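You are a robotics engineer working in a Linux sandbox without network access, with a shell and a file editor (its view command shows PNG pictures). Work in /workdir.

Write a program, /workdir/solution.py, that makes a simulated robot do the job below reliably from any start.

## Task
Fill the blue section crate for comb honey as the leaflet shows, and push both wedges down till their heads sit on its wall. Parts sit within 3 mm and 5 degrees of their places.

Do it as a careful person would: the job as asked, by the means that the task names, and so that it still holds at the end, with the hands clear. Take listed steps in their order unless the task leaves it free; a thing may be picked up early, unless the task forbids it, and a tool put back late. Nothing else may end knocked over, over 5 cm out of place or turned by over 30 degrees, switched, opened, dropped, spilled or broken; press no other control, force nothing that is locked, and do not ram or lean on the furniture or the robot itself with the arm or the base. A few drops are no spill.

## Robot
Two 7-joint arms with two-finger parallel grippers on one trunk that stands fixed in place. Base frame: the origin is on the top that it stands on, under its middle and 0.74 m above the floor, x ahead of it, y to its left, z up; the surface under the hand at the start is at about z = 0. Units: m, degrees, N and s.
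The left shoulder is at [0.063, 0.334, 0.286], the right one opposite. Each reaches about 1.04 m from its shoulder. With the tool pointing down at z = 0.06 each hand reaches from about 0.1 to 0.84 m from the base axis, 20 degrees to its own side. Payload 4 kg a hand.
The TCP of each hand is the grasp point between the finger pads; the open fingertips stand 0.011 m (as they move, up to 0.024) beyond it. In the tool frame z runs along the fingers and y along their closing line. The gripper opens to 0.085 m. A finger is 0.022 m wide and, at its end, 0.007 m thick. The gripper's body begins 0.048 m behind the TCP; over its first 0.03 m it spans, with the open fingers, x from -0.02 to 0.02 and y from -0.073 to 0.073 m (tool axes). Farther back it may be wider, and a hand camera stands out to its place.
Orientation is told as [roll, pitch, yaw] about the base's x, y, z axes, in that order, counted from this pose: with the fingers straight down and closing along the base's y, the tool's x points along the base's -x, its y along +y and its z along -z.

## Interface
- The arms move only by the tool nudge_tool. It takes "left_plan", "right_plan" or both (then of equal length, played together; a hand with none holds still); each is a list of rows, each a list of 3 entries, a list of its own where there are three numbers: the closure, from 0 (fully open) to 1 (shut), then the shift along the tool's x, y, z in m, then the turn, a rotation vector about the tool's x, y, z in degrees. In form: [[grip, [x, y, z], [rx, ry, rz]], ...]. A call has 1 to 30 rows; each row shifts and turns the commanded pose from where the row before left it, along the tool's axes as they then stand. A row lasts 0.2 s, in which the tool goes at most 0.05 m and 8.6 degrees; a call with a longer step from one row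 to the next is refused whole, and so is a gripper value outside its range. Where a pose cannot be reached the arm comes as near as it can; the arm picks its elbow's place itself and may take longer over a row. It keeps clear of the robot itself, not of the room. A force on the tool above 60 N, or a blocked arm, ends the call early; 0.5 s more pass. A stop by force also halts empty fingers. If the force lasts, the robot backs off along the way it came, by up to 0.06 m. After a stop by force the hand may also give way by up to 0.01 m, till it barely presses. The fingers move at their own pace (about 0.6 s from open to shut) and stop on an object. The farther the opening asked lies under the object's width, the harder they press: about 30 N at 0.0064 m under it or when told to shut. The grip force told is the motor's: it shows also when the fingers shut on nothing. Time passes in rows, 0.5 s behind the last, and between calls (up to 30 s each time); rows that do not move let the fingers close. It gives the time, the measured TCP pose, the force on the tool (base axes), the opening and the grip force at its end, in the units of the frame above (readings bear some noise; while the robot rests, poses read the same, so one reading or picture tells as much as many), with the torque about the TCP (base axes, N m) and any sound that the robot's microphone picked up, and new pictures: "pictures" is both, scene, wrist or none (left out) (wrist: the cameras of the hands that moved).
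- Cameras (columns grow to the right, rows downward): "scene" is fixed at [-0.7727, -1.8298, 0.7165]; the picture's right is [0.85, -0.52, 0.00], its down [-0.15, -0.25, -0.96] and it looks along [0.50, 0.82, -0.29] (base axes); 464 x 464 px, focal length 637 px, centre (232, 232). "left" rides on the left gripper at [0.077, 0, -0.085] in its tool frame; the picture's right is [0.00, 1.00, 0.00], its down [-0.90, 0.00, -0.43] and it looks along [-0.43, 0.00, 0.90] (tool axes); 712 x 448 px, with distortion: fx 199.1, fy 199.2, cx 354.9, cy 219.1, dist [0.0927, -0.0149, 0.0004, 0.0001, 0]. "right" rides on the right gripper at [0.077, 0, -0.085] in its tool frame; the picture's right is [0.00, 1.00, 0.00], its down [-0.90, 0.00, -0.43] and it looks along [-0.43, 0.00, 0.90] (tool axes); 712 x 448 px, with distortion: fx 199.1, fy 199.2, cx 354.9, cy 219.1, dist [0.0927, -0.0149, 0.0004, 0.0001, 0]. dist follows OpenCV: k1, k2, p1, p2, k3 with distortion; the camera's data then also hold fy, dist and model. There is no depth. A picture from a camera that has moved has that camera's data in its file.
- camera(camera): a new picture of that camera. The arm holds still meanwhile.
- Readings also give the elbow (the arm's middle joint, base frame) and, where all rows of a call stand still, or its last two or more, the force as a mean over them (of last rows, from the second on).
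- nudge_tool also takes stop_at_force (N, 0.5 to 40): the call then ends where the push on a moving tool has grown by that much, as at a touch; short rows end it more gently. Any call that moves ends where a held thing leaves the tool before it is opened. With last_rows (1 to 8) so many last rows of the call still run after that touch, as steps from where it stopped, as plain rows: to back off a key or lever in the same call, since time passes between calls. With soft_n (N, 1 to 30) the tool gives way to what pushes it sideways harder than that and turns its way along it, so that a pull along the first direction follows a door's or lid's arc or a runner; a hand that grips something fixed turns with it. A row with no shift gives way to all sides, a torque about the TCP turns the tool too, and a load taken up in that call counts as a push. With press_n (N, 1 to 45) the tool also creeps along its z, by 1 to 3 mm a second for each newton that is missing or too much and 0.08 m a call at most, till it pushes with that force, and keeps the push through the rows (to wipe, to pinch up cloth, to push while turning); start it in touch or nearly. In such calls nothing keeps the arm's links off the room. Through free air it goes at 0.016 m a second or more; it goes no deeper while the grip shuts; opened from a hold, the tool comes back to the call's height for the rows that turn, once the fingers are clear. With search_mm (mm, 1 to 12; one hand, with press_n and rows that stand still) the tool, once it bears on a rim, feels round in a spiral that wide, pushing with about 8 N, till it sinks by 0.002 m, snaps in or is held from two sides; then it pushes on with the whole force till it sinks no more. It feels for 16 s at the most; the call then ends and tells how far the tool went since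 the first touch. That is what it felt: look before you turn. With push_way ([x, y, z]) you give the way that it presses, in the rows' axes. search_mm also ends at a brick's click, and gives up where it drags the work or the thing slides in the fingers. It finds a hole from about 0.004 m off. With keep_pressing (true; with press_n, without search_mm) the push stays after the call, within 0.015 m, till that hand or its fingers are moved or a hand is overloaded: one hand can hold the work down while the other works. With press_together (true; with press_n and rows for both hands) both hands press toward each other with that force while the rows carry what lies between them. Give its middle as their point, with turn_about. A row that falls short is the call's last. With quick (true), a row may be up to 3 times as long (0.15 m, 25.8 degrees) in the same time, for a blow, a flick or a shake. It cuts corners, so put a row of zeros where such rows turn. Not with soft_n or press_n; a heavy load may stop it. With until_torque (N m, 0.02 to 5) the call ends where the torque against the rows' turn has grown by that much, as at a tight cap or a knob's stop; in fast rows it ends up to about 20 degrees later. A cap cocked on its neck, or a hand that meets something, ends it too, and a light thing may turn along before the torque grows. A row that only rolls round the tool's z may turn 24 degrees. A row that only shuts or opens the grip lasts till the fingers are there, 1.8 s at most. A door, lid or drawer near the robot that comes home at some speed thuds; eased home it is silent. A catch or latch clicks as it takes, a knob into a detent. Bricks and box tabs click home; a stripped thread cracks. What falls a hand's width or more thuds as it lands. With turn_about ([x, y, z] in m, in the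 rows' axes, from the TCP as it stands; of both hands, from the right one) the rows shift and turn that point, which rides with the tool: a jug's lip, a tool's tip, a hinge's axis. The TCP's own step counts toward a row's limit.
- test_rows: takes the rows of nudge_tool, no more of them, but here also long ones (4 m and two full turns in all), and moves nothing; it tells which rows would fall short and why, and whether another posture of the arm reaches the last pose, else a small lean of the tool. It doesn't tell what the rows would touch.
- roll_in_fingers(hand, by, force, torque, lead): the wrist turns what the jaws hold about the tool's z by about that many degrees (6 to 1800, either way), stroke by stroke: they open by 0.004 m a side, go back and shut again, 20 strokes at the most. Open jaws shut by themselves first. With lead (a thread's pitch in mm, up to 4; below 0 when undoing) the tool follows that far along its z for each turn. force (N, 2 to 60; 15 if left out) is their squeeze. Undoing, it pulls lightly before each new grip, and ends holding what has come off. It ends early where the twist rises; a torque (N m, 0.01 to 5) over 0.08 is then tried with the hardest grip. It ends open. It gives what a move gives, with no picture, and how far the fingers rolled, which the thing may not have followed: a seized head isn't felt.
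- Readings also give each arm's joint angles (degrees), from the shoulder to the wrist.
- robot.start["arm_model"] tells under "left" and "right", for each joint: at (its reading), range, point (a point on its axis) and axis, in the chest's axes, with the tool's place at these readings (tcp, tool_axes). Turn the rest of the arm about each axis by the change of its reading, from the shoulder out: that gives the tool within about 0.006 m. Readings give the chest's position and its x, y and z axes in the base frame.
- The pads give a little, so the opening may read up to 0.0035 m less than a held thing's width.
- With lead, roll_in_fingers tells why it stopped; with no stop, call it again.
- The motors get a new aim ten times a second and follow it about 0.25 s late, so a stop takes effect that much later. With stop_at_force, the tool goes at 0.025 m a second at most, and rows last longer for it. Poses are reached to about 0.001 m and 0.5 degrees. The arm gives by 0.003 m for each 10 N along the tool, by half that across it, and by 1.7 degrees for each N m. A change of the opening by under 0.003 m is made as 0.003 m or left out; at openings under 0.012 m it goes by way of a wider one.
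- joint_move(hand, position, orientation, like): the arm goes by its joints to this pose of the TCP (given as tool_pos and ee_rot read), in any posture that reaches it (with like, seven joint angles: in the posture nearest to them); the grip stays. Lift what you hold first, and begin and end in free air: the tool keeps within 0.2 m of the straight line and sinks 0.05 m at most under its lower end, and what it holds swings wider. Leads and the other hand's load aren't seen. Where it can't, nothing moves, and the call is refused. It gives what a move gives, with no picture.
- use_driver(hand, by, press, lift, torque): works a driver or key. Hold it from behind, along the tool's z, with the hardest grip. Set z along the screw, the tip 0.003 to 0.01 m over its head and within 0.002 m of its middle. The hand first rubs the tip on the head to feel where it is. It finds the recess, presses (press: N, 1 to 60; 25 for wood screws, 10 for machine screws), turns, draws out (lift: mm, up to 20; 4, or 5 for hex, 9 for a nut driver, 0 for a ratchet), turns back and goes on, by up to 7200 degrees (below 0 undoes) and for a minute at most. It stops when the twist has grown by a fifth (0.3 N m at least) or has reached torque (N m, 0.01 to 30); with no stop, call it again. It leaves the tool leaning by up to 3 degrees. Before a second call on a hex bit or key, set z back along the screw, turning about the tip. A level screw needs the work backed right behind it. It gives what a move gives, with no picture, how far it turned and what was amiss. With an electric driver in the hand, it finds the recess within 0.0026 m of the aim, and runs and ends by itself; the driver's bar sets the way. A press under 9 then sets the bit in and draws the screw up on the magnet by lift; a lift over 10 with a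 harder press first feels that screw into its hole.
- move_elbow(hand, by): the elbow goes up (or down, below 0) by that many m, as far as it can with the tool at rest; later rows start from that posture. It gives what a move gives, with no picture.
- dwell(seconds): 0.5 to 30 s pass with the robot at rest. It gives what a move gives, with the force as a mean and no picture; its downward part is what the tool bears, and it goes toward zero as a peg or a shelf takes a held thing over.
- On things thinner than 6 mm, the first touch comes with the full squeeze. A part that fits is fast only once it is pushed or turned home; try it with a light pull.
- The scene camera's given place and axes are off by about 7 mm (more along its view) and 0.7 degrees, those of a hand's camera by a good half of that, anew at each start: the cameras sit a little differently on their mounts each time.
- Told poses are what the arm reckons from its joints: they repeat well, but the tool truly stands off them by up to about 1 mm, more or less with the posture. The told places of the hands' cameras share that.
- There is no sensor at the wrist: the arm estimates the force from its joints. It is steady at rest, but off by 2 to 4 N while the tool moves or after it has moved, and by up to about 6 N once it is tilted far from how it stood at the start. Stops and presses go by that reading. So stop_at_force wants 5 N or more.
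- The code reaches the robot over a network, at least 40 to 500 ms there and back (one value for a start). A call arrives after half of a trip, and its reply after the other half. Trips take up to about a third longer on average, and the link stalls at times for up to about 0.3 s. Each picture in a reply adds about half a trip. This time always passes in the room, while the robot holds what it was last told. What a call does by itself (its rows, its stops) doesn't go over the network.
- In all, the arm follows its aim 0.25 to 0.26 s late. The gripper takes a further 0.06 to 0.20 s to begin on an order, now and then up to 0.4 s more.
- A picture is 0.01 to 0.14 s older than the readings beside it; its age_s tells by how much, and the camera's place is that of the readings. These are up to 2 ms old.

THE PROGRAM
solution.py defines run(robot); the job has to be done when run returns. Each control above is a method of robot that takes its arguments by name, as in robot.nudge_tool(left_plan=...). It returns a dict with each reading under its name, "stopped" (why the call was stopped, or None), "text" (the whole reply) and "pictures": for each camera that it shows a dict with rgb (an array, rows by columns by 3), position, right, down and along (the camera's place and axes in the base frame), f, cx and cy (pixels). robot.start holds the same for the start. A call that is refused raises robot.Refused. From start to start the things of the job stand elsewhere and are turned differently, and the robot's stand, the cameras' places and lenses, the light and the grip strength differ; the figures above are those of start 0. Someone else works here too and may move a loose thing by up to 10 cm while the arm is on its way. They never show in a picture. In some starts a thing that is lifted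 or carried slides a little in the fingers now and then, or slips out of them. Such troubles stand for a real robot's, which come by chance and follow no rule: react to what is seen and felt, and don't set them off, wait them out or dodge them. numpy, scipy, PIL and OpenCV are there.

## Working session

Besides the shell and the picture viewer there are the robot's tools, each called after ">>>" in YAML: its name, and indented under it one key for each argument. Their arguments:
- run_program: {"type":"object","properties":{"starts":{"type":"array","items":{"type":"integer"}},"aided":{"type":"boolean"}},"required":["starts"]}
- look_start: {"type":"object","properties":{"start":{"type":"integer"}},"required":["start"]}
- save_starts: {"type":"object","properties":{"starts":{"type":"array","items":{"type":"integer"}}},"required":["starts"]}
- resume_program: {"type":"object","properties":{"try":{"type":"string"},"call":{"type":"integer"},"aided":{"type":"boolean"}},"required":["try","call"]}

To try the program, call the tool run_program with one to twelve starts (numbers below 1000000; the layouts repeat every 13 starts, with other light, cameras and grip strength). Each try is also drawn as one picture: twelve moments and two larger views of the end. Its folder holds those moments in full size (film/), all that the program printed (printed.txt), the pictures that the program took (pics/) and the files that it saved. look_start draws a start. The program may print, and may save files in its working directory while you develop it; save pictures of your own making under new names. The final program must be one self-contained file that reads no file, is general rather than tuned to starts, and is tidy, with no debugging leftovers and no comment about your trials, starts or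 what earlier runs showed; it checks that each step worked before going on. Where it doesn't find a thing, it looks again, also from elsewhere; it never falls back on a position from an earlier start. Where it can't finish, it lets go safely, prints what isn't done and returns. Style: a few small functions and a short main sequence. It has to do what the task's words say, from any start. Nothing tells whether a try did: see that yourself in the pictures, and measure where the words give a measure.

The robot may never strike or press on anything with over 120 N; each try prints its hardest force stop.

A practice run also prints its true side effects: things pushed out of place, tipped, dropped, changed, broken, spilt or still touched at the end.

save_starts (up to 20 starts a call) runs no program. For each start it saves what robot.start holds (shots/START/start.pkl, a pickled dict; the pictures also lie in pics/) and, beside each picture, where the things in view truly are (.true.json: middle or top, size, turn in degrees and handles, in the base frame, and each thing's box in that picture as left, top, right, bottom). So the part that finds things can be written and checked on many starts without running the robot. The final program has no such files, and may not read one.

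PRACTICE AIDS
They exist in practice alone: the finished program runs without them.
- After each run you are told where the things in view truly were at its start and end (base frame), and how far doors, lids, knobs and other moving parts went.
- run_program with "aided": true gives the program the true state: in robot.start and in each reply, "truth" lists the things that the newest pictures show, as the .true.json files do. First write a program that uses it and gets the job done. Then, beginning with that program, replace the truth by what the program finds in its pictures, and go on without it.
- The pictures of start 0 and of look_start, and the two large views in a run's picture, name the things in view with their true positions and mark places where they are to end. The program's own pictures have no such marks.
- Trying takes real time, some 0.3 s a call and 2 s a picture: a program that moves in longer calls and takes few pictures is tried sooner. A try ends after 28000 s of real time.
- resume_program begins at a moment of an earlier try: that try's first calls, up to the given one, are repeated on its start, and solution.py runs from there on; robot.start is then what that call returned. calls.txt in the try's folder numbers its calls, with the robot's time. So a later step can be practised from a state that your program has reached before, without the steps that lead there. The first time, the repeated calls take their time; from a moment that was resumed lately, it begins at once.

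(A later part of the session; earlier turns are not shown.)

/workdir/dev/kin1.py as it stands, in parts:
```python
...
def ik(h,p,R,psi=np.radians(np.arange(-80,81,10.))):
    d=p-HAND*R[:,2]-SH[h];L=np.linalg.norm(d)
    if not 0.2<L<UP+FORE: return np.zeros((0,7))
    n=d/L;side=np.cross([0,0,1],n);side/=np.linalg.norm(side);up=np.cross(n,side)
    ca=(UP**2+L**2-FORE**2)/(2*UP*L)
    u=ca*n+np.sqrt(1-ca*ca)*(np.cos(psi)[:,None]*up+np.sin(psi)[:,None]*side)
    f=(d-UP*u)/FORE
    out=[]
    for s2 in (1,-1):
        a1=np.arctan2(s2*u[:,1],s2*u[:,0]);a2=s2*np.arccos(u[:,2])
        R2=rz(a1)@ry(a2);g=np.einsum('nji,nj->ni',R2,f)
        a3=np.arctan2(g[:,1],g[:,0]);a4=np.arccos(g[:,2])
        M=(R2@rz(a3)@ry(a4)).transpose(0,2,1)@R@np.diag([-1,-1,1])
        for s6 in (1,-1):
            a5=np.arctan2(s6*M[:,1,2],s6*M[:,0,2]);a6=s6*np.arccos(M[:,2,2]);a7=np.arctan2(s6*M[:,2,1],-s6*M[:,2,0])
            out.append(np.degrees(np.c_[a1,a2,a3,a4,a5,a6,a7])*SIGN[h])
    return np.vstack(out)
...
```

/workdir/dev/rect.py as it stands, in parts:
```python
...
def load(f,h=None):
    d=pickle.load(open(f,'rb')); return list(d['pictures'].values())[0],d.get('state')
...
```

View /workdir/pics/t.png

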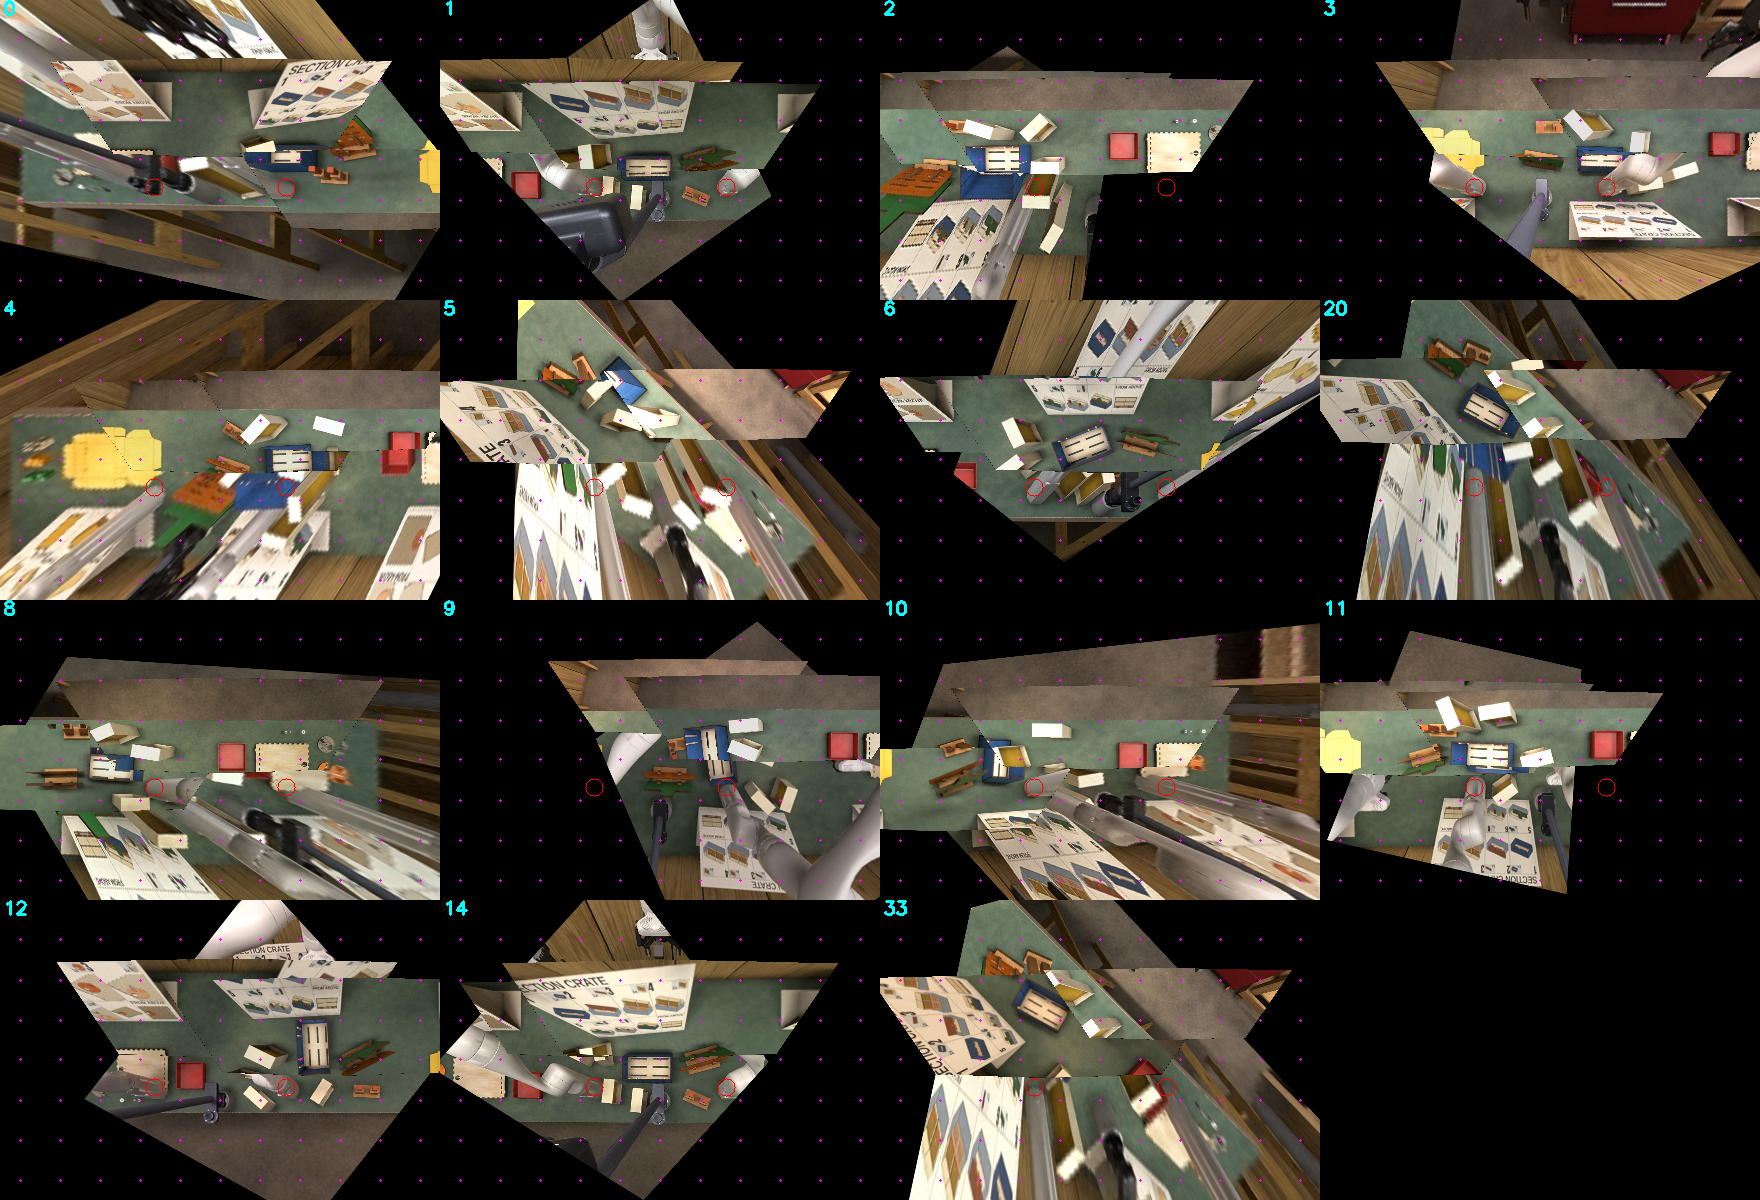

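```bash
cd /workdir; mkdir -p src; cat > src/a_geometry.py <<'E'
"""Fills the section crate as its leaflet shows: separator, back row, front row, follower, wedges."""
from dataclasses import dataclass, field
from itertools import product

import cv2
import numpy as np
from scipy import ndimage
from scipy.spatial.transform import Rotation

MM = 0.001
HANDS = ("left", "right")


class Trouble(Exception):
    """A step did not work."""


# ---------------------------------------------------------------- geometry

def pose(x=0.0, y=0.0, z=0.0, roll=0.0, pitch=0.0, yaw=0.0):
    T = np.eye(4)
    T[:3, :3] = Rotation.from_euler("xyz", [roll, pitch, yaw], degrees=True).as_matrix()
    T[:3, 3] = x, y, z
    return T


def twist(v):
    """The pose made of a shift v[:3] and a rotation vector v[3:]."""
    T = np.eye(4)
    T[:3, :3] = cv2.Rodrigues(np.array(v[3:], float))[0]
    T[:3, 3] = v[:3]
    return T


def between(A, B):
    """Shift and rotation vector from pose A to pose B, in A's axes."""
    D = inv(A) @ B
    return np.r_[D[:3, 3], Rotation.from_matrix(D[:3, :3]).as_rotvec()]


def apply(T, points):
    return points @ np.swapaxes(T[..., :3, :3], -1, -2) + T[..., None, :3, 3]


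def raised(T, height):
    return pose(z=height) @ T


def norm(v):
    return np.linalg.norm(v, axis=-1)


def box(x, y, z):
    """Low and high corner in m, from three ranges in mm."""
    return np.sort(np.array([x, y, z], float)).T * MM


def box_points(boxes, step):
    """Points on the faces of boxes."""
    points = []
    for low, high in boxes:
        axes = [np.linspace(a, b, int(np.ceil((b - a) / step)) + 1) for a, b in zip(low, high)]
        grid = np.array(list(product(*axes)))
        points.append(grid[(np.isclose(grid, low) | np.isclose(grid, high)).any(1)])
    return np.vstack(points)


def box_distance(points, corners):
    d = np.maximum(corners[0] - points, points - corners[1])
    return norm(np.maximum(d, 0)) + np.minimum(d.max(-1), 0)


def rod_distance(points, a, b, radius):
    along = b - a
    t = np.clip(((points - a) * along).sum(-1) / (along * along).sum(-1), 0, 1)
    return norm(points - a - t[..., None] * along) - radius


inv = np.linalg.inv
DOWN = np.diag([-1.0, 1.0, -1.0, 1.0])

E
cat > src/c_arms.py <<'E'

# ---------------------------------------------------------------- the arms' shape and reach

SHOULDER = {"left": np.array([0.06, 0.33, 0.2857]), "right": np.array([0.06, -0.33, 0.2857])}
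JOINT_SIGN = {"left": np.array([-1, 1, 1, 1, 1, 1, 1]), "right": np.array([1, 1, -1, 1, -1, 1, -1])}
UPPER_ARM, FOREARM, HAND_LENGTH, LINK_RADIUS = 0.4208, 0.3144, 0.3095, 0.047
JOINT_RANGE = np.array([[-175, -126, -175, 2, -175, -117, -175], [175, 126, 175, 145, 175, 117, 175]])
FLANGE = np.diag([-1.0, -1.0, 1.0])
FULL_OPENING = 0.085
MAST = [((0, 0, 0), (0, 0, 0.03), 0.05), ((0.025, 0, 0.085), (-0.09, 0, 0.085), 0.033),
        ((-0.005, 0, 0.1), (-0.14, 0, 0.76), 0.022), ((-0.14, -0.03, 0.85), (-0.14, 0.03, 0.85), 0.07)]


def fingertip(opening):
    """How far the fingertips stand beyond the TCP."""
    return np.interp(opening, [0, 0.024, 0.048, 0.06, 0.085], [0.024, 0.0235, 0.021, 0.019, 0.0115])


def finger_boxes(opening):
    w, t = opening / 2 / MM, fingertip(opening) / MM
    elbow = np.interp(opening, [0, 0.06, 0.085], [-62, -80, -88])
    boxes = []
    for s in (-1, 1):
        boxes += [box((-11, 11), (s * w, s * (w + 6.5)), (t - 38, t)),
                  box((-8, 8), (s * (w + 6.5), s * (w + 13)), (t - 38, t - 5)),
                  box((-14, 14), (s * w, s * (w + 30)), (t - 52, t - 39))]
        for k in np.linspace(0, 1, 5):
            y, z = w + 24 + k * (36 - w), t - 48 + k * (elbow - t + 48)
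            boxes.append(box((-14, 14), (s * (y - 7), s * (y + 7)), (z - 7, z + 7)))
        for k in np.linspace(0, 1, 4):
            y, z = w + 6 + k * (7 - w), t - 43 - k * (15 + t - 43)
            boxes.append(box((-19.5, 19.5), (s * (y - 6), s * (y + 6)), (z - 6, z + 6)))
    return boxes + [box((-20, 20), (-32, 32), (-80, -48)), box((-32, 32), (-42, 42), (-100, -72))]


def hand_points(opening):
    body = [box((-34, 34), (-34, 34), (-190, -100)), box((62, 104), (-16, 16), (-114, -66)),
            box((34, 86), (-46, 46), (-178, -150)), box((-62, -34), (-18, 18), (-122, -84))]
    return np.vstack([box_points(finger_boxes(opening), 0.015), box_points(body, 0.028)])


def turn(axis, angles):
    return Rotation.from_rotvec(np.outer(angles, np.eye(3)["xyz".index(axis)])).as_matrix()


def links(hand, joints):
    """Elbows, wrists and tool poses for rows of joint angles."""
    a = np.radians(np.atleast_2d(joints) * JOINT_SIGN[hand]).T
    R = turn("z", a[0]) @ turn("y", a[1])
    elbow = SHOULDER[hand] + UPPER_ARM * R[:, :, 2]
    R = R @ turn("z", a[2]) @ turn("y", a[3])
    wrist = elbow + FOREARM * R[:, :, 2]
    R = R @ turn("z", a[4]) @ turn("y", a[5]) @ turn("z", a[6]) @ FLANGE
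    T = np.tile(np.eye(4), (len(R), 1, 1))
    T[:, :3, :3], T[:, :3, 3] = R, wrist + HAND_LENGTH * R[:, :, 2]
    return elbow, wrist, T


def posture(hand, tools, swivel=0.0):
    """Elbow-up joint angles for tool poses, NaN where they are out of reach."""
    tools = np.reshape(tools, (-1, 4, 4))
    reach = tools[:, :3, 3] - HAND_LENGTH * tools[:, :3, 2] - SHOULDER[hand]
    length = norm(reach)[:, None]
    along = reach / length
    side = np.cross([0, 0, 1], along)
    side /= norm(side)[:, None]
    out = np.cos(np.radians(swivel)) * np.cross(along, side) + np.sin(np.radians(swivel)) * side
    cos = (UPPER_ARM ** 2 + length ** 2 - FOREARM ** 2) / (2 * UPPER_ARM * length)
    reached, cos = cos[:, 0] < 1, np.minimum(cos, 1)
    upper = cos * along + np.sqrt(1 - cos ** 2) * out
    lean = np.where((upper * along)[:, :2].sum(1) < 0, -1, 1)
    a1, a2 = np.arctan2(lean * upper[:, 1], lean * upper[:, 0]), lean * np.arccos(np.clip(upper[:, 2], -1, 1))
    R = turn("z", a1) @ turn("y", a2)
    fore = np.einsum("nji,nj->ni", R, reach - UPPER_ARM * upper)
    a3, a4 = np.arctan2(fore[:, 1], fore[:, 0]), np.arctan2(norm(fore[:, :2]), fore[:, 2])
    M = np.swapaxes(R @ turn("z", a3) @ turn("y", a4), 1, 2) @ tools[:, :3, :3] @ FLANGE
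    a5, a6 = np.arctan2(M[:, 1, 2], M[:, 0, 2]), np.arccos(np.clip(M[:, 2, 2], -1, 1))
    joints = np.degrees(np.c_[a1, a2, a3, a4, a5, a6, np.arctan2(M[:, 2, 1], -M[:, 2, 0])]) * JOINT_SIGN[hand]
    return np.where(reached[:, None], joints, np.nan)


def joint_room(joints):
    """Degrees left to the nearest joint limit; a stretched elbow counts as one."""
    room = np.minimum(joints - JOINT_RANGE[0], JOINT_RANGE[1] - joints)
    room[..., 3] = np.minimum(room[..., 3], (joints[..., 3] - 10) / 2)
    return np.nan_to_num(room.min(-1), nan=-90)


def arm_rods(hand, joints):
    (elbow,), (wrist,), (T,) = links(hand, joints)
    a, b, c, d, e = apply(T, np.array([[0, 0, -0.08], [0, 0.04, -0.05], [0, -0.04, -0.05], [0.08, 0, -0.09], [0.06, 0, -0.16]]))
    return [(SHOULDER[hand], elbow, LINK_RADIUS), (elbow, wrist, LINK_RADIUS), (wrist, a, LINK_RADIUS),
            (b, c, 0.06), (d, e, 0.04)]


def other(hand):
    return HANDS[hand == "left"]


@dataclass
class Room:
    """What an arm has to keep clear of."""
    wall: np.ndarray
    things: list
    other_arm: np.ndarray

    def robot_gap(self, hand, joints, points):
        """For each posture, the distance of arm, hand and load from the rest of the robot and the wall."""
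        elbow, wrist, T = links(hand, joints)
        shoulder = SHOULDER[hand] + 0 * elbow
        k = np.linspace(0, 1, 7)[:, None, None]
        upper, fore, neck = (np.swapaxes(a + k * (b - a), 0, 1) for a, b in
                             ((shoulder + 0.3 * (elbow - shoulder), elbow), (elbow, wrist), (wrist, wrist + 0.13 * T[:, :3, 2])))
        cloud = np.concatenate([upper, fore, neck, apply(T, points)], 1)
        radius = np.where(np.arange(cloud.shape[1]) < 21, LINK_RADIUS, 0)
        foot = np.array([1, 1, 0])
        gap = self.wall[2] - cloud[..., :2] @ self.wall[:2] - 0.02
        far = SHOULDER[other(hand)]
        for a, b, r in MAST + arm_rods(other(hand), self.other_arm) + [(far * foot, far, LINK_RADIUS + 0.005)]:
            gap = np.minimum(gap, rod_distance(cloud, np.array(a), np.array(b), r))
        own = np.minimum(rod_distance(cloud[:, 14:], SHOULDER[hand] * foot, SHOULDER[hand], LINK_RADIUS + 0.005),
                         rod_distance(cloud[:, 14:], shoulder[:, None], elbow[:, None], LINK_RADIUS))
        gap[:, 14:] = np.minimum(gap[:, 14:], own)
        return (gap - radius).min(1)

    def thing_gap(self, tools, points):
        """For each tool pose, the distance of points that ride on it from the bench and what stands there."""
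        cloud = apply(np.reshape(tools, (-1, 4, 4)), points)
        before_leaflets = self.wall[2] - LEAFLET_FOOT - cloud[..., :2] @ self.wall[:2]
        gap = np.maximum(cloud[..., 2] - LEAFLET_HEIGHT, 0.81 * before_leaflets + 0.59 * cloud[..., 2])
        gap = np.minimum(gap + 0.02 * (cloud[..., 2] < 0.14), cloud[..., 2]).min(1)
        for thing in self.things:
            near = (cloud[..., 2] < 0.2) & (norm(cloud[..., :2] - thing.pose[:2, 3]) < 0.2)
            if near.any():
                local, d = apply(inv(thing.pose), cloud[near]), np.ones(near.shape)
                d[near] = np.min([box_distance(local, b) for b in SHAPES[thing.kind].boxes], 0)
                gap = np.minimum(gap, d.min(1))
        return gap

E
cat > dev/lay.py <<'E'
import json,glob,numpy as np
def layout(k):
    seen=[]
    for d in glob.glob('/workdir/shots/*'):
        if int(d.split('/')[-1])%13!=k: continue
        for t in json.load(open(d+'/pics/000_scene.true.json'))['things']:
            if 'size' in t and not any(s['name']==t['name'] and np.linalg.norm(np.subtract(s['centre'],t['centre']))<0.02 for s in seen): seen.append(t)
    return seen
WALL={0:(0,.64),1:(0,.59),2:(180,.25),3:(180,.25),4:(180,.25),5:(135,.33),6:(0,.64),7:(135,.33),8:(180,.3),9:(180,.25),10:(180,.3),11:(180,.25),12:(0,.64)}
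E
cat > dev/feas.py <<'E'
import sys; sys.path.insert(0,'/workdir/dev')
exec(open('/workdir/src/a_geometry.py').read()); exec(open('/workdir/src/c_arms.py').read())
from lay import *
from types import SimpleNamespace as NS
LEAFLET_FOOT,LEAFLET_HEIGHT=0.26,0.27
SHAPES={'crate':NS(boxes=[box((-114,114),(62.5,66.5),(0,75)),box((-114,114),(-62.5,-66.5),(0,75)),box((110,114),(-66,66),(0,75)),box((-110,-114),(-66,66),(0,75))]),
'section':NS(boxes=[box((-54,54),(-24,24),(0,108))]),'separator':NS(boxes=[box((-118,118),(-1.5,1.5),(0,74))]),
'follower':NS(boxes=[box((-108,108),(-5,5),(0,85)),box((-30,30),(-5,5),(85,135))]),'wedge':NS(boxes=[box((-12,12),(-10,10),(0,82))])}
K={'section crate':'crate','honey section':'section','slotted separator':'separator','follower board':'follower','wedge':'wedge'}
TOP={'section':.108,'separator':.074,'follower':.135,'wedge':.082}
OPEN={'section':(.07,.052),'separator':(.02,.012),'follower':(.03,.02),'wedge':(.044,.03)}
def grasps(kind):
    offs={'section':[0,.025,-.025],'separator':[0,.03,-.03,.06,-.06,.085,-.085],'follower':[0],'wedge':[0]}[kind]
    for tilt,side,off in product(range(-50,51,10),(0,180),offs):
        depth=0.018-0.011*abs(np.sin(np.radians(tilt)))
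        yield abs(tilt)+abs(off)*300,(tilt,side,off),pose(yaw=90 if kind=='wedge' else 0)@pose(off,0,TOP[kind]-depth)@pose(pitch=tilt)@pose(yaw=side)@DOWN@pose(z=-0.022)
def ok(room,h,T,pts,up):
    Ts=np.array([raised(T,z) for z in np.linspace(0,up,4)])
    if room.thing_gap(Ts[:2],pts).min()<0.001: return None
    for sw in (0,20,-20,40,-40):
        q=posture(h,Ts,sw)
        if joint_room(q).min()>4 and np.abs(np.diff(q[:,6])).max()<90 and room.robot_gap(h,q,pts).min()>MARG: return sw
MARG=float(sys.argv[1])
for k in range(13):
    th=[NS(kind=K[t['name']],pose=pose(t['centre'][0],t['centre'][1],t['foot_top_z'][0],yaw=t['yaw'])) for t in layout(k) if t['name'] in K]
    a,c=WALL[k];wall=np.array([np.cos(np.radians(a)),np.sin(np.radians(a)),c])
    crate=[t for t in th if t.kind=='crate'][0]
    steps=[('separator',pose(0,.012,.0155))]+[('section',pose(x,y,.005)) for y in (.038,-.03) for x in (-.055,.055)]+[('follower',pose(0,-.045,.005))]+[('wedge',pose(x,-.0605,.023)) for x in(-.066,.066)]
    placed=[crate]
    print('== layout',k)
    for kind,P in steps:
        res=[]
        cache={}
        for part in [t for t in th if t.kind==kind]:
            best=None
            for cost,name,G in sorted(grasps(kind),key=lambda g:g[0]):
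                for h in HANDS:
                    park=np.array([90*(1 if h=='right' else -1),10,0,85,0,85,0.])*JOINT_SIGN[other(h)]
                    if ok(Room(wall,[t for t in th if t is not part],park),h,part.pose@G,hand_points(OPEN[kind][0]),0.07) is None: continue
                    for fl in (0,180) if kind!='wedge' else (0,):
                        if (name,h,fl) not in cache: cache[name,h,fl]=ok(Room(wall,placed,park),h,crate.pose@P@pose(yaw=fl)@G,hand_points(OPEN[kind][1]),0.12 if kind=='section' else 0.09)
                        if cache[name,h,fl] is not None: best=(h[0],)+name
                    if best: break
                if best: break
            res.append(best)
        print('  ',kind,(P[:2,3]*1000).round(),' '.join('--' if r is None else f'{r[0]}{r[1]}/{r[2]}/{int(r[3]*1000)}' for r in res))
        placed.append(NS(kind=kind,pose=crate.pose@P@pose(y=0.015 if kind=='section' and P[1,3]<0 and P[0,3]>0 else 0)))
E
time python3 dev/feas.py 0.015 | paste -sd' ' | sed 's/== /\n/g; s/  */ /g'
```

```text
layout 0 separator [ 0. 12.] r20/0/60 section [-55. 38.] l-20/0/0 l-20/0/0 l-20/0/0 l-20/0/0 section [55. 38.] l-20/0/-25 l-20/0/-25 l-20/0/-25 l-20/0/-25 section [-55. -30.] l-20/0/0 r-10/0/0 r-10/0/0 r-10/0/0 section [ 55. -30.] l0/0/-25 l0/0/0 l0/0/0 l0/0/0 follower [ 0. -45.] r-10/0/0 wedge [-66. -60.] -- -- wedge [ 66. -60.] r-50/0/0 r-20/0/0 
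layout 1 separator [ 0. 12.] l0/0/60 section [-55. 38.] r-10/180/0 l-40/0/-25 r0/0/0 l-40/0/-25 section [55. 38.] r-10/180/0 l-40/0/-25 r0/0/0 l-40/0/-25 section [-55. -30.] r-10/180/0 l-40/0/-25 r0/0/0 l-40/0/-25 section [ 55. -30.] r-10/180/0 l-40/0/-25 r0/0/0 l-40/0/-25 follower [ 0. -45.] l0/0/0 wedge [-66. -60.] -- -- wedge [ 66. -60.] -- -- 
layout 2 separator [ 0. 12.] l0/0/60 section [-55. 38.] l-20/0/-25 l20/0/25 r-20/0/25 r-20/0/25 section [55. 38.] l0/0/25 l0/0/25 l-20/0/0 l20/0/0 section [-55. -30.] l-10/0/0 l-10/0/0 l-20/0/0 r-20/0/0 section [ 55. -30.] l0/0/0 l0/0/0 l-20/0/0 l20/0/0 follower [ 0. -45.] l0/0/0 wedge [-66. -60.] -- -- wedge [ 66. -60.] l-20/0/0 l-20/0/0 
layout 3 separator [ 0. 12.] l0/0/60 section [-55. 38.] r40/0/25 r-40/0/-25 r40/0/25 r40/0/25 section [55. 38.] r20/0/25 r-20/0/-25 l10/0/25 r20/0/25 section [-55. -30.] r30/0/0 r-30/0/0 l10/0/25 r30/0/0 section [ 55. -30.] r-10/0/0 r-10/0/0 r-10/0/0 r10/0/25 follower [ 0. -45.] l0/0/0 wedge [-66. -60.] -- -- wedge [ 66. -60.] l-20/0/0 l-20/0/0 
layout 4 separator [ 0. 12.] l0/0/60 section [-55. 38.] r-20/0/-25 r-20/0/-25 r-20/0/-25 r-20/0/-25 section [55. 38.] r-30/0/-25 l-10/0/-25 r30/0/25 r-30/0/-25 section [-55. -30.] r-10/0/-25 l-10/0/-25 r-10/0/-25 r-20/0/0 section [ 55. -30.] r-20/0/-25 l0/0/0 r-20/0/-25 r-20/0/-25 follower [ 0. -45.] l-10/0/0 wedge [-66. -60.] -- -- wedge [ 66. -60.] l-20/0/0 l-20/0/0 
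layout 5 separator [ 0. 12.] l0/0/60 section [-55. 38.] l0/0/0 l0/0/0 l0/0/0 l0/0/0 section [55. 38.] l0/0/0 l0/0/0 l0/0/0 l0/0/0 section [-55. -30.] l0/0/0 l0/0/0 l0/0/0 l0/0/0 section [ 55. -30.] l0/0/0 l0/0/0 l0/0/0 l0/0/0 follower [ 0. -45.] l0/0/0 wedge [-66. -60.] -- -- wedge [ 66. -60.] -- -- 
layout 6 separator [ 0. 12.] l0/0/60 section [-55. 38.] r0/0/-25 r0/0/0 r0/0/0 l0/0/0 section [55. 38.] r0/0/-25 r0/0/0 r0/0/0 l0/0/0 section [-55. -30.] r0/0/-25 r0/0/0 r0/0/0 l0/0/0 section [ 55. -30.] r0/0/-25 r0/0/0 r0/0/0 l0/0/0 follower [ 0. -45.] l0/0/0 wedge [-66. -60.] -- -- wedge [ 66. -60.] -- -- 
layout 7 separator [ 0. 12.] l0/0/-60 section [-55. 38.] l20/180/0 l0/0/0 l0/0/0 l0/0/0 section [55. 38.] r0/180/25 l0/0/0 l0/0/0 l0/0/0 section [-55. -30.] l20/180/0 l0/0/0 l0/0/0 l0/0/0 section [ 55. -30.] r0/180/25 l0/0/0 l0/0/0 l0/0/0 follower [ 0. -45.] l0/0/0 wedge [-66. -60.] -- -- wedge [ 66. -60.] -- -- 
layout 8 separator [ 0. 12.] l0/0/60 section [-55. 38.] l-10/0/0 l-20/0/0 l-20/0/0 l10/0/25 section [55. 38.] l0/0/0 l-20/0/0 l-20/0/0 l10/0/25 section [-55. -30.] l0/0/25 l-20/0/0 l-20/0/0 l10/0/25 section [ 55. -30.] l0/0/0 l-20/0/0 l-20/0/0 l10/0/25 follower [ 0. -45.] l0/0/0 wedge [-66. -60.] -- -- wedge [ 66. -60.] l-20/0/0 l-20/0/0 
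layout 9 separator [ 0. 12.] l0/0/60 section [-55. 38.] r0/0/0 r-20/0/-25 r0/0/0 r0/0/0 section [55. 38.] r-20/0/0 r-20/0/-25 r-20/0/0 r-20/0/0 section [-55. -30.] r0/0/0 r-20/0/-25 r0/0/0 r0/0/0 section [ 55. -30.] r-10/0/-25 r-20/0/-25 r-10/0/-25 r-10/0/-25 follower [ 0. -45.] l0/0/0 wedge [-66. -60.] -- -- wedge [ 66. -60.] l-20/0/0 l-20/0/0 
layout 10 separator [ 0. 12.] l0/0/60 section [-55. 38.] l0/0/0 l-20/0/0 l10/0/25 l20/0/25 section [55. 38.] l-20/0/0 l-20/0/0 l20/0/0 l20/0/25 section [-55. -30.] l0/0/0 l-20/0/0 l10/0/25 l20/0/25 section [ 55. -30.] l0/0/0 l-20/0/0 l10/0/25 l20/0/25 follower [ 0. -45.] l0/0/0 wedge [-66. -60.] -- -- wedge [ 66. -60.] l-20/0/0 l-20/0/0 
layout 11 separator [ 0. 12.] l-10/0/-60 section [-55. 38.] r0/0/0 r0/0/0 l-10/0/0 r0/180/0 section [55. 38.] r0/0/25 r0/0/25 r-10/0/-25 r0/180/25 section [-55. -30.] l0/0/0 l0/0/0 l0/0/0 r0/180/0 section [ 55. -30.] r0/0/0 r0/0/0 r-10/0/0 r0/180/0 follower [ 0. -45.] l0/0/0 wedge [-66. -60.] -- -- wedge [ 66. -60.] l-20/0/0 l-20/0/0 
layout 12 separator [ 0. 12.] r0/0/60 section [-55. 38.] r-30/0/0 r20/0/0 r-10/0/0 r-10/0/-25 section [55. 38.] r-30/0/0 r20/0/0 r-10/0/0 r-10/0/-25 section [-55. -30.] r-30/0/0 r20/0/0 r-10/0/0 r-10/0/-25 section [ 55. -30.] r-30/0/0 r20/0/0 r-10/0/0 r-10/0/-25 follower [ 0. -45.] r0/0/0 wedge [-66. -60.] -- -- wedge [ 66. -60.] -- --
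real	1m4.558s
user	1m4.510s
sys	0m0.093s
```

```bash
cd /workdir; sed -i "s/pose(x,-.0605,.023)/pose(x,-.0605,.038)/; s/if kind=='section' and P\[1,3\]<0 and P\[0,3\]>0 else 0/if kind=='section' and P[1,3]<0 else 0/; s/        for part in \[t for t in th if t.kind==kind\]:/        for part in [t for t in th if t.kind==kind=='wedge']:/" dev/feas.py; python3 dev/feas.py 0.015 | grep -E "==|wedge" | paste -sd' ' | sed 's/== /\n/g; s/  */ /g'
```

```text
layout 0 wedge [-66. -60.] r-50/0/0 r-10/0/0 wedge [ 66. -60.] r-50/0/0 r-10/0/0 
layout 1 wedge [-66. -60.] r-20/0/0 r-30/0/0 wedge [ 66. -60.] l-10/180/0 -- 
layout 2 wedge [-66. -60.] l-10/0/0 l-10/0/0 wedge [ 66. -60.] l-10/0/0 l-10/0/0 
layout 3 wedge [-66. -60.] r-10/0/0 r-10/0/0 wedge [ 66. -60.] l-10/0/0 l-10/0/0 
layout 4 wedge [-66. -60.] r-10/0/0 r-10/0/0 wedge [ 66. -60.] l-10/0/0 l-10/0/0 
layout 5 wedge [-66. -60.] l-10/0/0 l-10/0/0 wedge [ 66. -60.] l-10/0/0 l-10/0/0 
layout 6 wedge [-66. -60.] l-10/180/0 l-10/180/0 wedge [ 66. -60.] l-10/180/0 l-10/180/0 
layout 7 wedge [-66. -60.] l20/0/0 l20/0/0 wedge [ 66. -60.] l20/0/0 l20/0/0 
layout 8 wedge [-66. -60.] l-10/0/0 l-10/0/0 wedge [ 66. -60.] l-10/0/0 l-10/0/0 
layout 9 wedge [-66. -60.] l-10/0/0 l-10/0/0 wedge [ 66. -60.] l-10/0/0 l-10/0/0 
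layout 10 wedge [-66. -60.] l-10/0/0 l-10/0/0 wedge [ 66. -60.] l-10/0/0 l-10/0/0 
layout 11 wedge [-66. -60.] l-10/0/0 l-10/0/0 wedge [ 66. -60.] l-10/0/0 l-10/0/0 
layout 12 wedge [-66. -60.] r-10/0/0 r-10/0/0 wedge [ 66. -60.] r20/0/0 r20/0/0
```

```bash
cd /workdir; cat src/a_geometry.py src/c_arms.py > solution.py; cat >> solution.py <<'E'
import time
def tool(r,h):
    e=r[h+'_ee_rot'];return pose(*r[h+'_tool_pos'],*e)@DOWN
def jm(robot,h,q):
    T=links(h,q)[2][0]
    e=Rotation.from_matrix((T@DOWN)[:3,:3]).as_euler('xyz',degrees=True)
    return robot.joint_move(hand=h,position=T[:3,3].tolist(),orientation=e.tolist(),like=np.ravel(q).tolist())
def run(robot):
    h='left'
    np.set_printoptions(precision=2,suppress=True,linewidth=200)
    T=pose(0.5,0.2,0.25,yaw=150)@DOWN
    t0=time.time()
    r=jm(robot,h,posture(h,T)[0]); print('real',time.time()-t0,r['time'])
    cmd=T.copy()
    def step(v,n=1,tail=0,**k):
        nonlocal cmd,r
        v=np.array(v,float)
        rows=[[0,(v[:3]*MM/n).tolist(),(v[3:]/n).tolist()]]*n+[[0,[0,0,0],[0,0,0]]]*tail
        r=robot.nudge_tool(left_plan=rows,pictures='none',**k)
        for i in range(n): cmd=cmd@twist(np.r_[v[:3]*MM,np.radians(v[3:])]/n)
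        e=between(cmd,tool(r,h)); print(v,n,tail,'err',e[:3]*1000,np.degrees(e[3:]),r['left_ft_force'],r['time'],r['stopped'])
    step([0]*6)
    for i in range(5): step([0.4,0,0,0,0,0])
    for i in range(5): step([0,0.4,0,0,0,0])
    for i in range(4): step([0,0,0,0,0,0.2])
    step([0,0,60,0,0,0],2); step([0]*6); step([0]*6,1,5)
    step([0,0,-60,0,0,0],2); step([0]*6)
    step([0,0,60,0,0,0],12,stop_at_force=6); step([0]*6)
    for i in range(4): step([0,0,10,0,0,0],2,stop_at_force=6)
    step([0,0,-100,0,0,0],3,3)
    step([50,0,0,0,0,0],2);step([0,50,0,0,0,0],2);step([-50,-50,0,0,0,0],2)
    room=Room(np.array([1,0,5.]),[],np.array(r['right_joint angles']))
    pts=hand_points(0.085)
    for yaw,tilt,z in [(180,0,0.15),(90,0,0.15),(30,0,0.15),(180,25,0.15),(90,0,0.25),(180,0,0.25),(180,-25,0.2),(180,40,0.12),(20,40,0.15)]:
        A=pose(0.06,0.33,0,yaw=-45)@pose(0.3,0,z)@pose(pitch=tilt)@pose(yaw=yaw)@DOWN
        r=jm(robot,h,posture(h,A)[0])
        d=A[:3,:3].T@np.array([-.7071,.7071,0])*0.01
        t=robot.test_rows(left_plan=[[0,d.tolist(),[0,0,0]]]*28)['text']
        Ts=np.array([A@twist(np.r_[d*i,0,0,0]) for i in range(1,29)]);q=posture(h,Ts)
        g=room.robot_gap(h,np.nan_to_num(q),pts);jr=joint_room(q)
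        print(yaw,tilt,z,t[:260]); print('   gap',(g*1000).round().astype(int)[4:].tolist(),'\n   room',jr.round().astype(int)[4:].tolist())
    for yaw,z in [(180,0.15),(90,0.25),(270,0.25),(270,0.2)]:
        A=pose(0.25,0,z,yaw=yaw)@DOWN
        r=jm(robot,h,posture(h,A)[0])
        d=A[:3,:3].T@np.array([-1,0,0])*0.01
        t=robot.test_rows(left_plan=[[0,d.tolist(),[0,0,0]]]*28)['text']
        Ts=np.array([A@twist(np.r_[d*i,0,0,0]) for i in range(1,29)]);q=posture(h,Ts)
        g=room.robot_gap(h,np.nan_to_num(q),pts);jr=joint_room(q)
        print(yaw,z,t[:260]); print('   gap',(g*1000).round().astype(int)[10:].tolist())
    print('real',time.time()-t0,r['time'])
E
```

```text
(no output)
```

>>> run_program:
  starts: [3]

```text
start 3: the program ran to its end; ended at 111 s after 57 calls; force stops 0; side effects: none; picture: runs/007_start3/film.png
truly, at the start (base frame, m): section crate middle [0.201, -0.294, 0.038], turned 88.0 degrees; slotted separator middle [0.228, -0.003, 0.047], turned 81.0 degrees; honey section middle [0.108, -0.637, 0.054], turned -72.0 degrees; honey section middle [0.293, -0.519, 0.054], turned 173.0 degrees; honey section middle [0.373, -0.312, 0.054], turned 42.0 degrees; honey section middle [0.049, -0.482, 0.054], turned -82.0 degrees; follower board middle [0.178, 0.005, 0.078], turned 81.0 degrees; wedge middle [0.373, -0.078, 0.051], turned 91.0 degrees; wedge middle [0.372, -0.008, 0.051], turned 91.0 degrees; wedge rack middle [0.375, -0.043, 0.03], turned 91.0 degrees; scrap tray middle [0.275, -0.905, 0.015], turned 90.0 degrees; board rack middle [0.203, 0.001, 0.021], turned 81.0 degrees
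truly, at the end (base frame, m): section crate middle [0.201, -0.294, 0.038], turned 88.0 degrees; slotted separator middle [0.228, -0.003, 0.047], turned 81.0 degrees; honey section middle [0.108, -0.637, 0.054], turned -72.0 degrees; honey section middle [0.293, -0.519, 0.054], turned 173.0 degrees; honey section middle [0.373, -0.312, 0.054], turned 42.0 degrees; honey section middle [0.049, -0.482, 0.054], turned -82.0 degrees; follower board middle [0.178, 0.005, 0.078], turned 81.0 degrees; wedge middle [0.373, -0.078, 0.051], turned 91.0 degrees; wedge middle [0.372, -0.008, 0.051], turned 91.0 degrees; board rack middle [0.203, 0.001, 0.021], turned 81.0 degrees; wedge rack middle [0.375, -0.043, 0.03], turned 91.0 degrees; yellow fittings box lid flap middle [0.235, 0.314, 0.002], turned to 0.0 degrees (shut 90.0, open 0.0); scrap tray middle [0.275, -0.905, 0.015], turned 90.0 degrees
truly, parts that move: yellow fittings box left lid wing turns from 90 (shut) to 0 (open) degrees: 0 at the start, 0 to 0 on the way, 0 at the end; yellow fittings box lid flap turns from 90 (shut) to 0 (open) degrees: 0 at the start, 0 to 0 on the way, 0 at the end; yellow fittings box lid turns from 90 (shut) to 0 (open) degrees: 0 at the start, 0 to 0 on the way, 0 at the end; yellow fittings box left back ear turns from 90 (shut) to 0 (open) degrees: 0 at the start, 0 to 0 on the way, 0 at the end; yellow fittings box right lid wing turns from 90 (shut) to 0 (open) degrees: 0 at the start, 0 to 0 on the way, 0 at the end; yellow fittings box back wall turns from 90 (shut) to 0 (open) degrees: -0 at the start, -0 to -0 on the way, -0 at the end
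0, 9, 9, 8, 8, 7, 7, 6, 6, 6, 6]
180 -25 0.2 left hand would fall short: row 5, 6, 7, 8, 9, 10, 11, 12, 13, 14, 15, 16, 17, 18, 20, 22, 24, 26, 28 (row 5: joint 4 at its end (1 is at the shoulder); short by 0.011 m and 0.0 degrees; no clear posture reaches the last pose from here)
   gap [74, 69, 65, 60, 50, 40, 30, 20, 10, 0, -10, -20, -78, -76, -72, -68, -63, -58, -52, -52, -50, -48, -47, -47] 
   room [-3, -4, -5, -5, -6, -7, -7, -8, -8, -9, -9, -9, -9, -9, -9, -9, -8, -8, -7, -7, -6, -5, -5, -5]
180 40 0.12 left hand would fall short: row 25, 26, 27, 28 (row 25: the arm would meet the robot's body; short by 0.005 m and 0.0 degrees; no clear posture reaches the last pose from here)
   gap [169, 167, 165, 157, 147, 137, 127, 118, 108, 98, 89, 79, 69, 59, 49, 39, 29, 19, 9, -1, -11, -20, -30, -39] 
   room [40, 38, 36, 34, 32, 30, 28, 26, 24, 23, 21, 19, 17, 15, 13, 12, 10, 8, 6, 5, 3, 1, -1, -2]
20 40 0.15 left hand would fall short: row 24, 25, 26, 27, 28 (row 24: the arm would meet the robot's body; short by 0.01 m and 0.0 degrees; no clear posture reaches the last pose from here)
   gap [138, 132, 125, 118, 111, 104, 96, 88, 81, 73, 63, 53, 44, 34, 24, 15, 5, -4, -13, -21, -27, -31, -36, -42] 
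   room [15, 15, 15, 15, 15, 15, 15, 15, 15, 15, 15, 15, 15, 15, 15, 13, 11, 10, 8, 6, 5, 3, 1, 0]
180 0.15 left hand would fall short: row 22, 23, 24, 25, 26, 27, 28 (row 22: the arm would meet the robot's body; short by 0.01 m and 0.0 degrees; no clear posture reaches the last pose from here)
   gap [86, 76, 67, 57, 47, 37, 27, 18, 8, -2, -12, -22, -20, -14, -21, -28, -38, -48]
90 0.25 left hand would fall short: row 21, 22, 23, 24, 25, 26, 27, 28 (row 21: the arm would meet the robot's body; short by 0.006 m and 0.0 degrees; no clear posture reaches the last pose from here)
   gap [84, 74, 64, 55, 45, 35, 25, 15, 6, -4, -14, -21, -22, -22, -21, -15, -18, -27]
270 0.25 left hand would fall short: row 21, 22, 23, 24, 25, 26, 27, 28 (row 21: the arm would meet the robot's body; short by 0.006 m and 0.0 degrees; no clear posture reaches the last pose from here)
   gap [84, 74, 64, 55, 45, 35, 25, 15, 6, -4, -14, -21, -22, -22, -21, -15, -18, -27]
270 0.2 left hand would fall short: row 20, 21, 22, 23, 24, 25, 26, 27, 28 (row 20: the arm would meet the robot's body; short by 0.009 m and 0.0 degrees; no clear posture reaches the last pose from here)
   gap [74, 64, 54, 45, 35, 25, 15, 5, -4, -14, -21, -21, -22, -21, -16, -18, -28, -37]
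real 86.50354242324829 111.1
```

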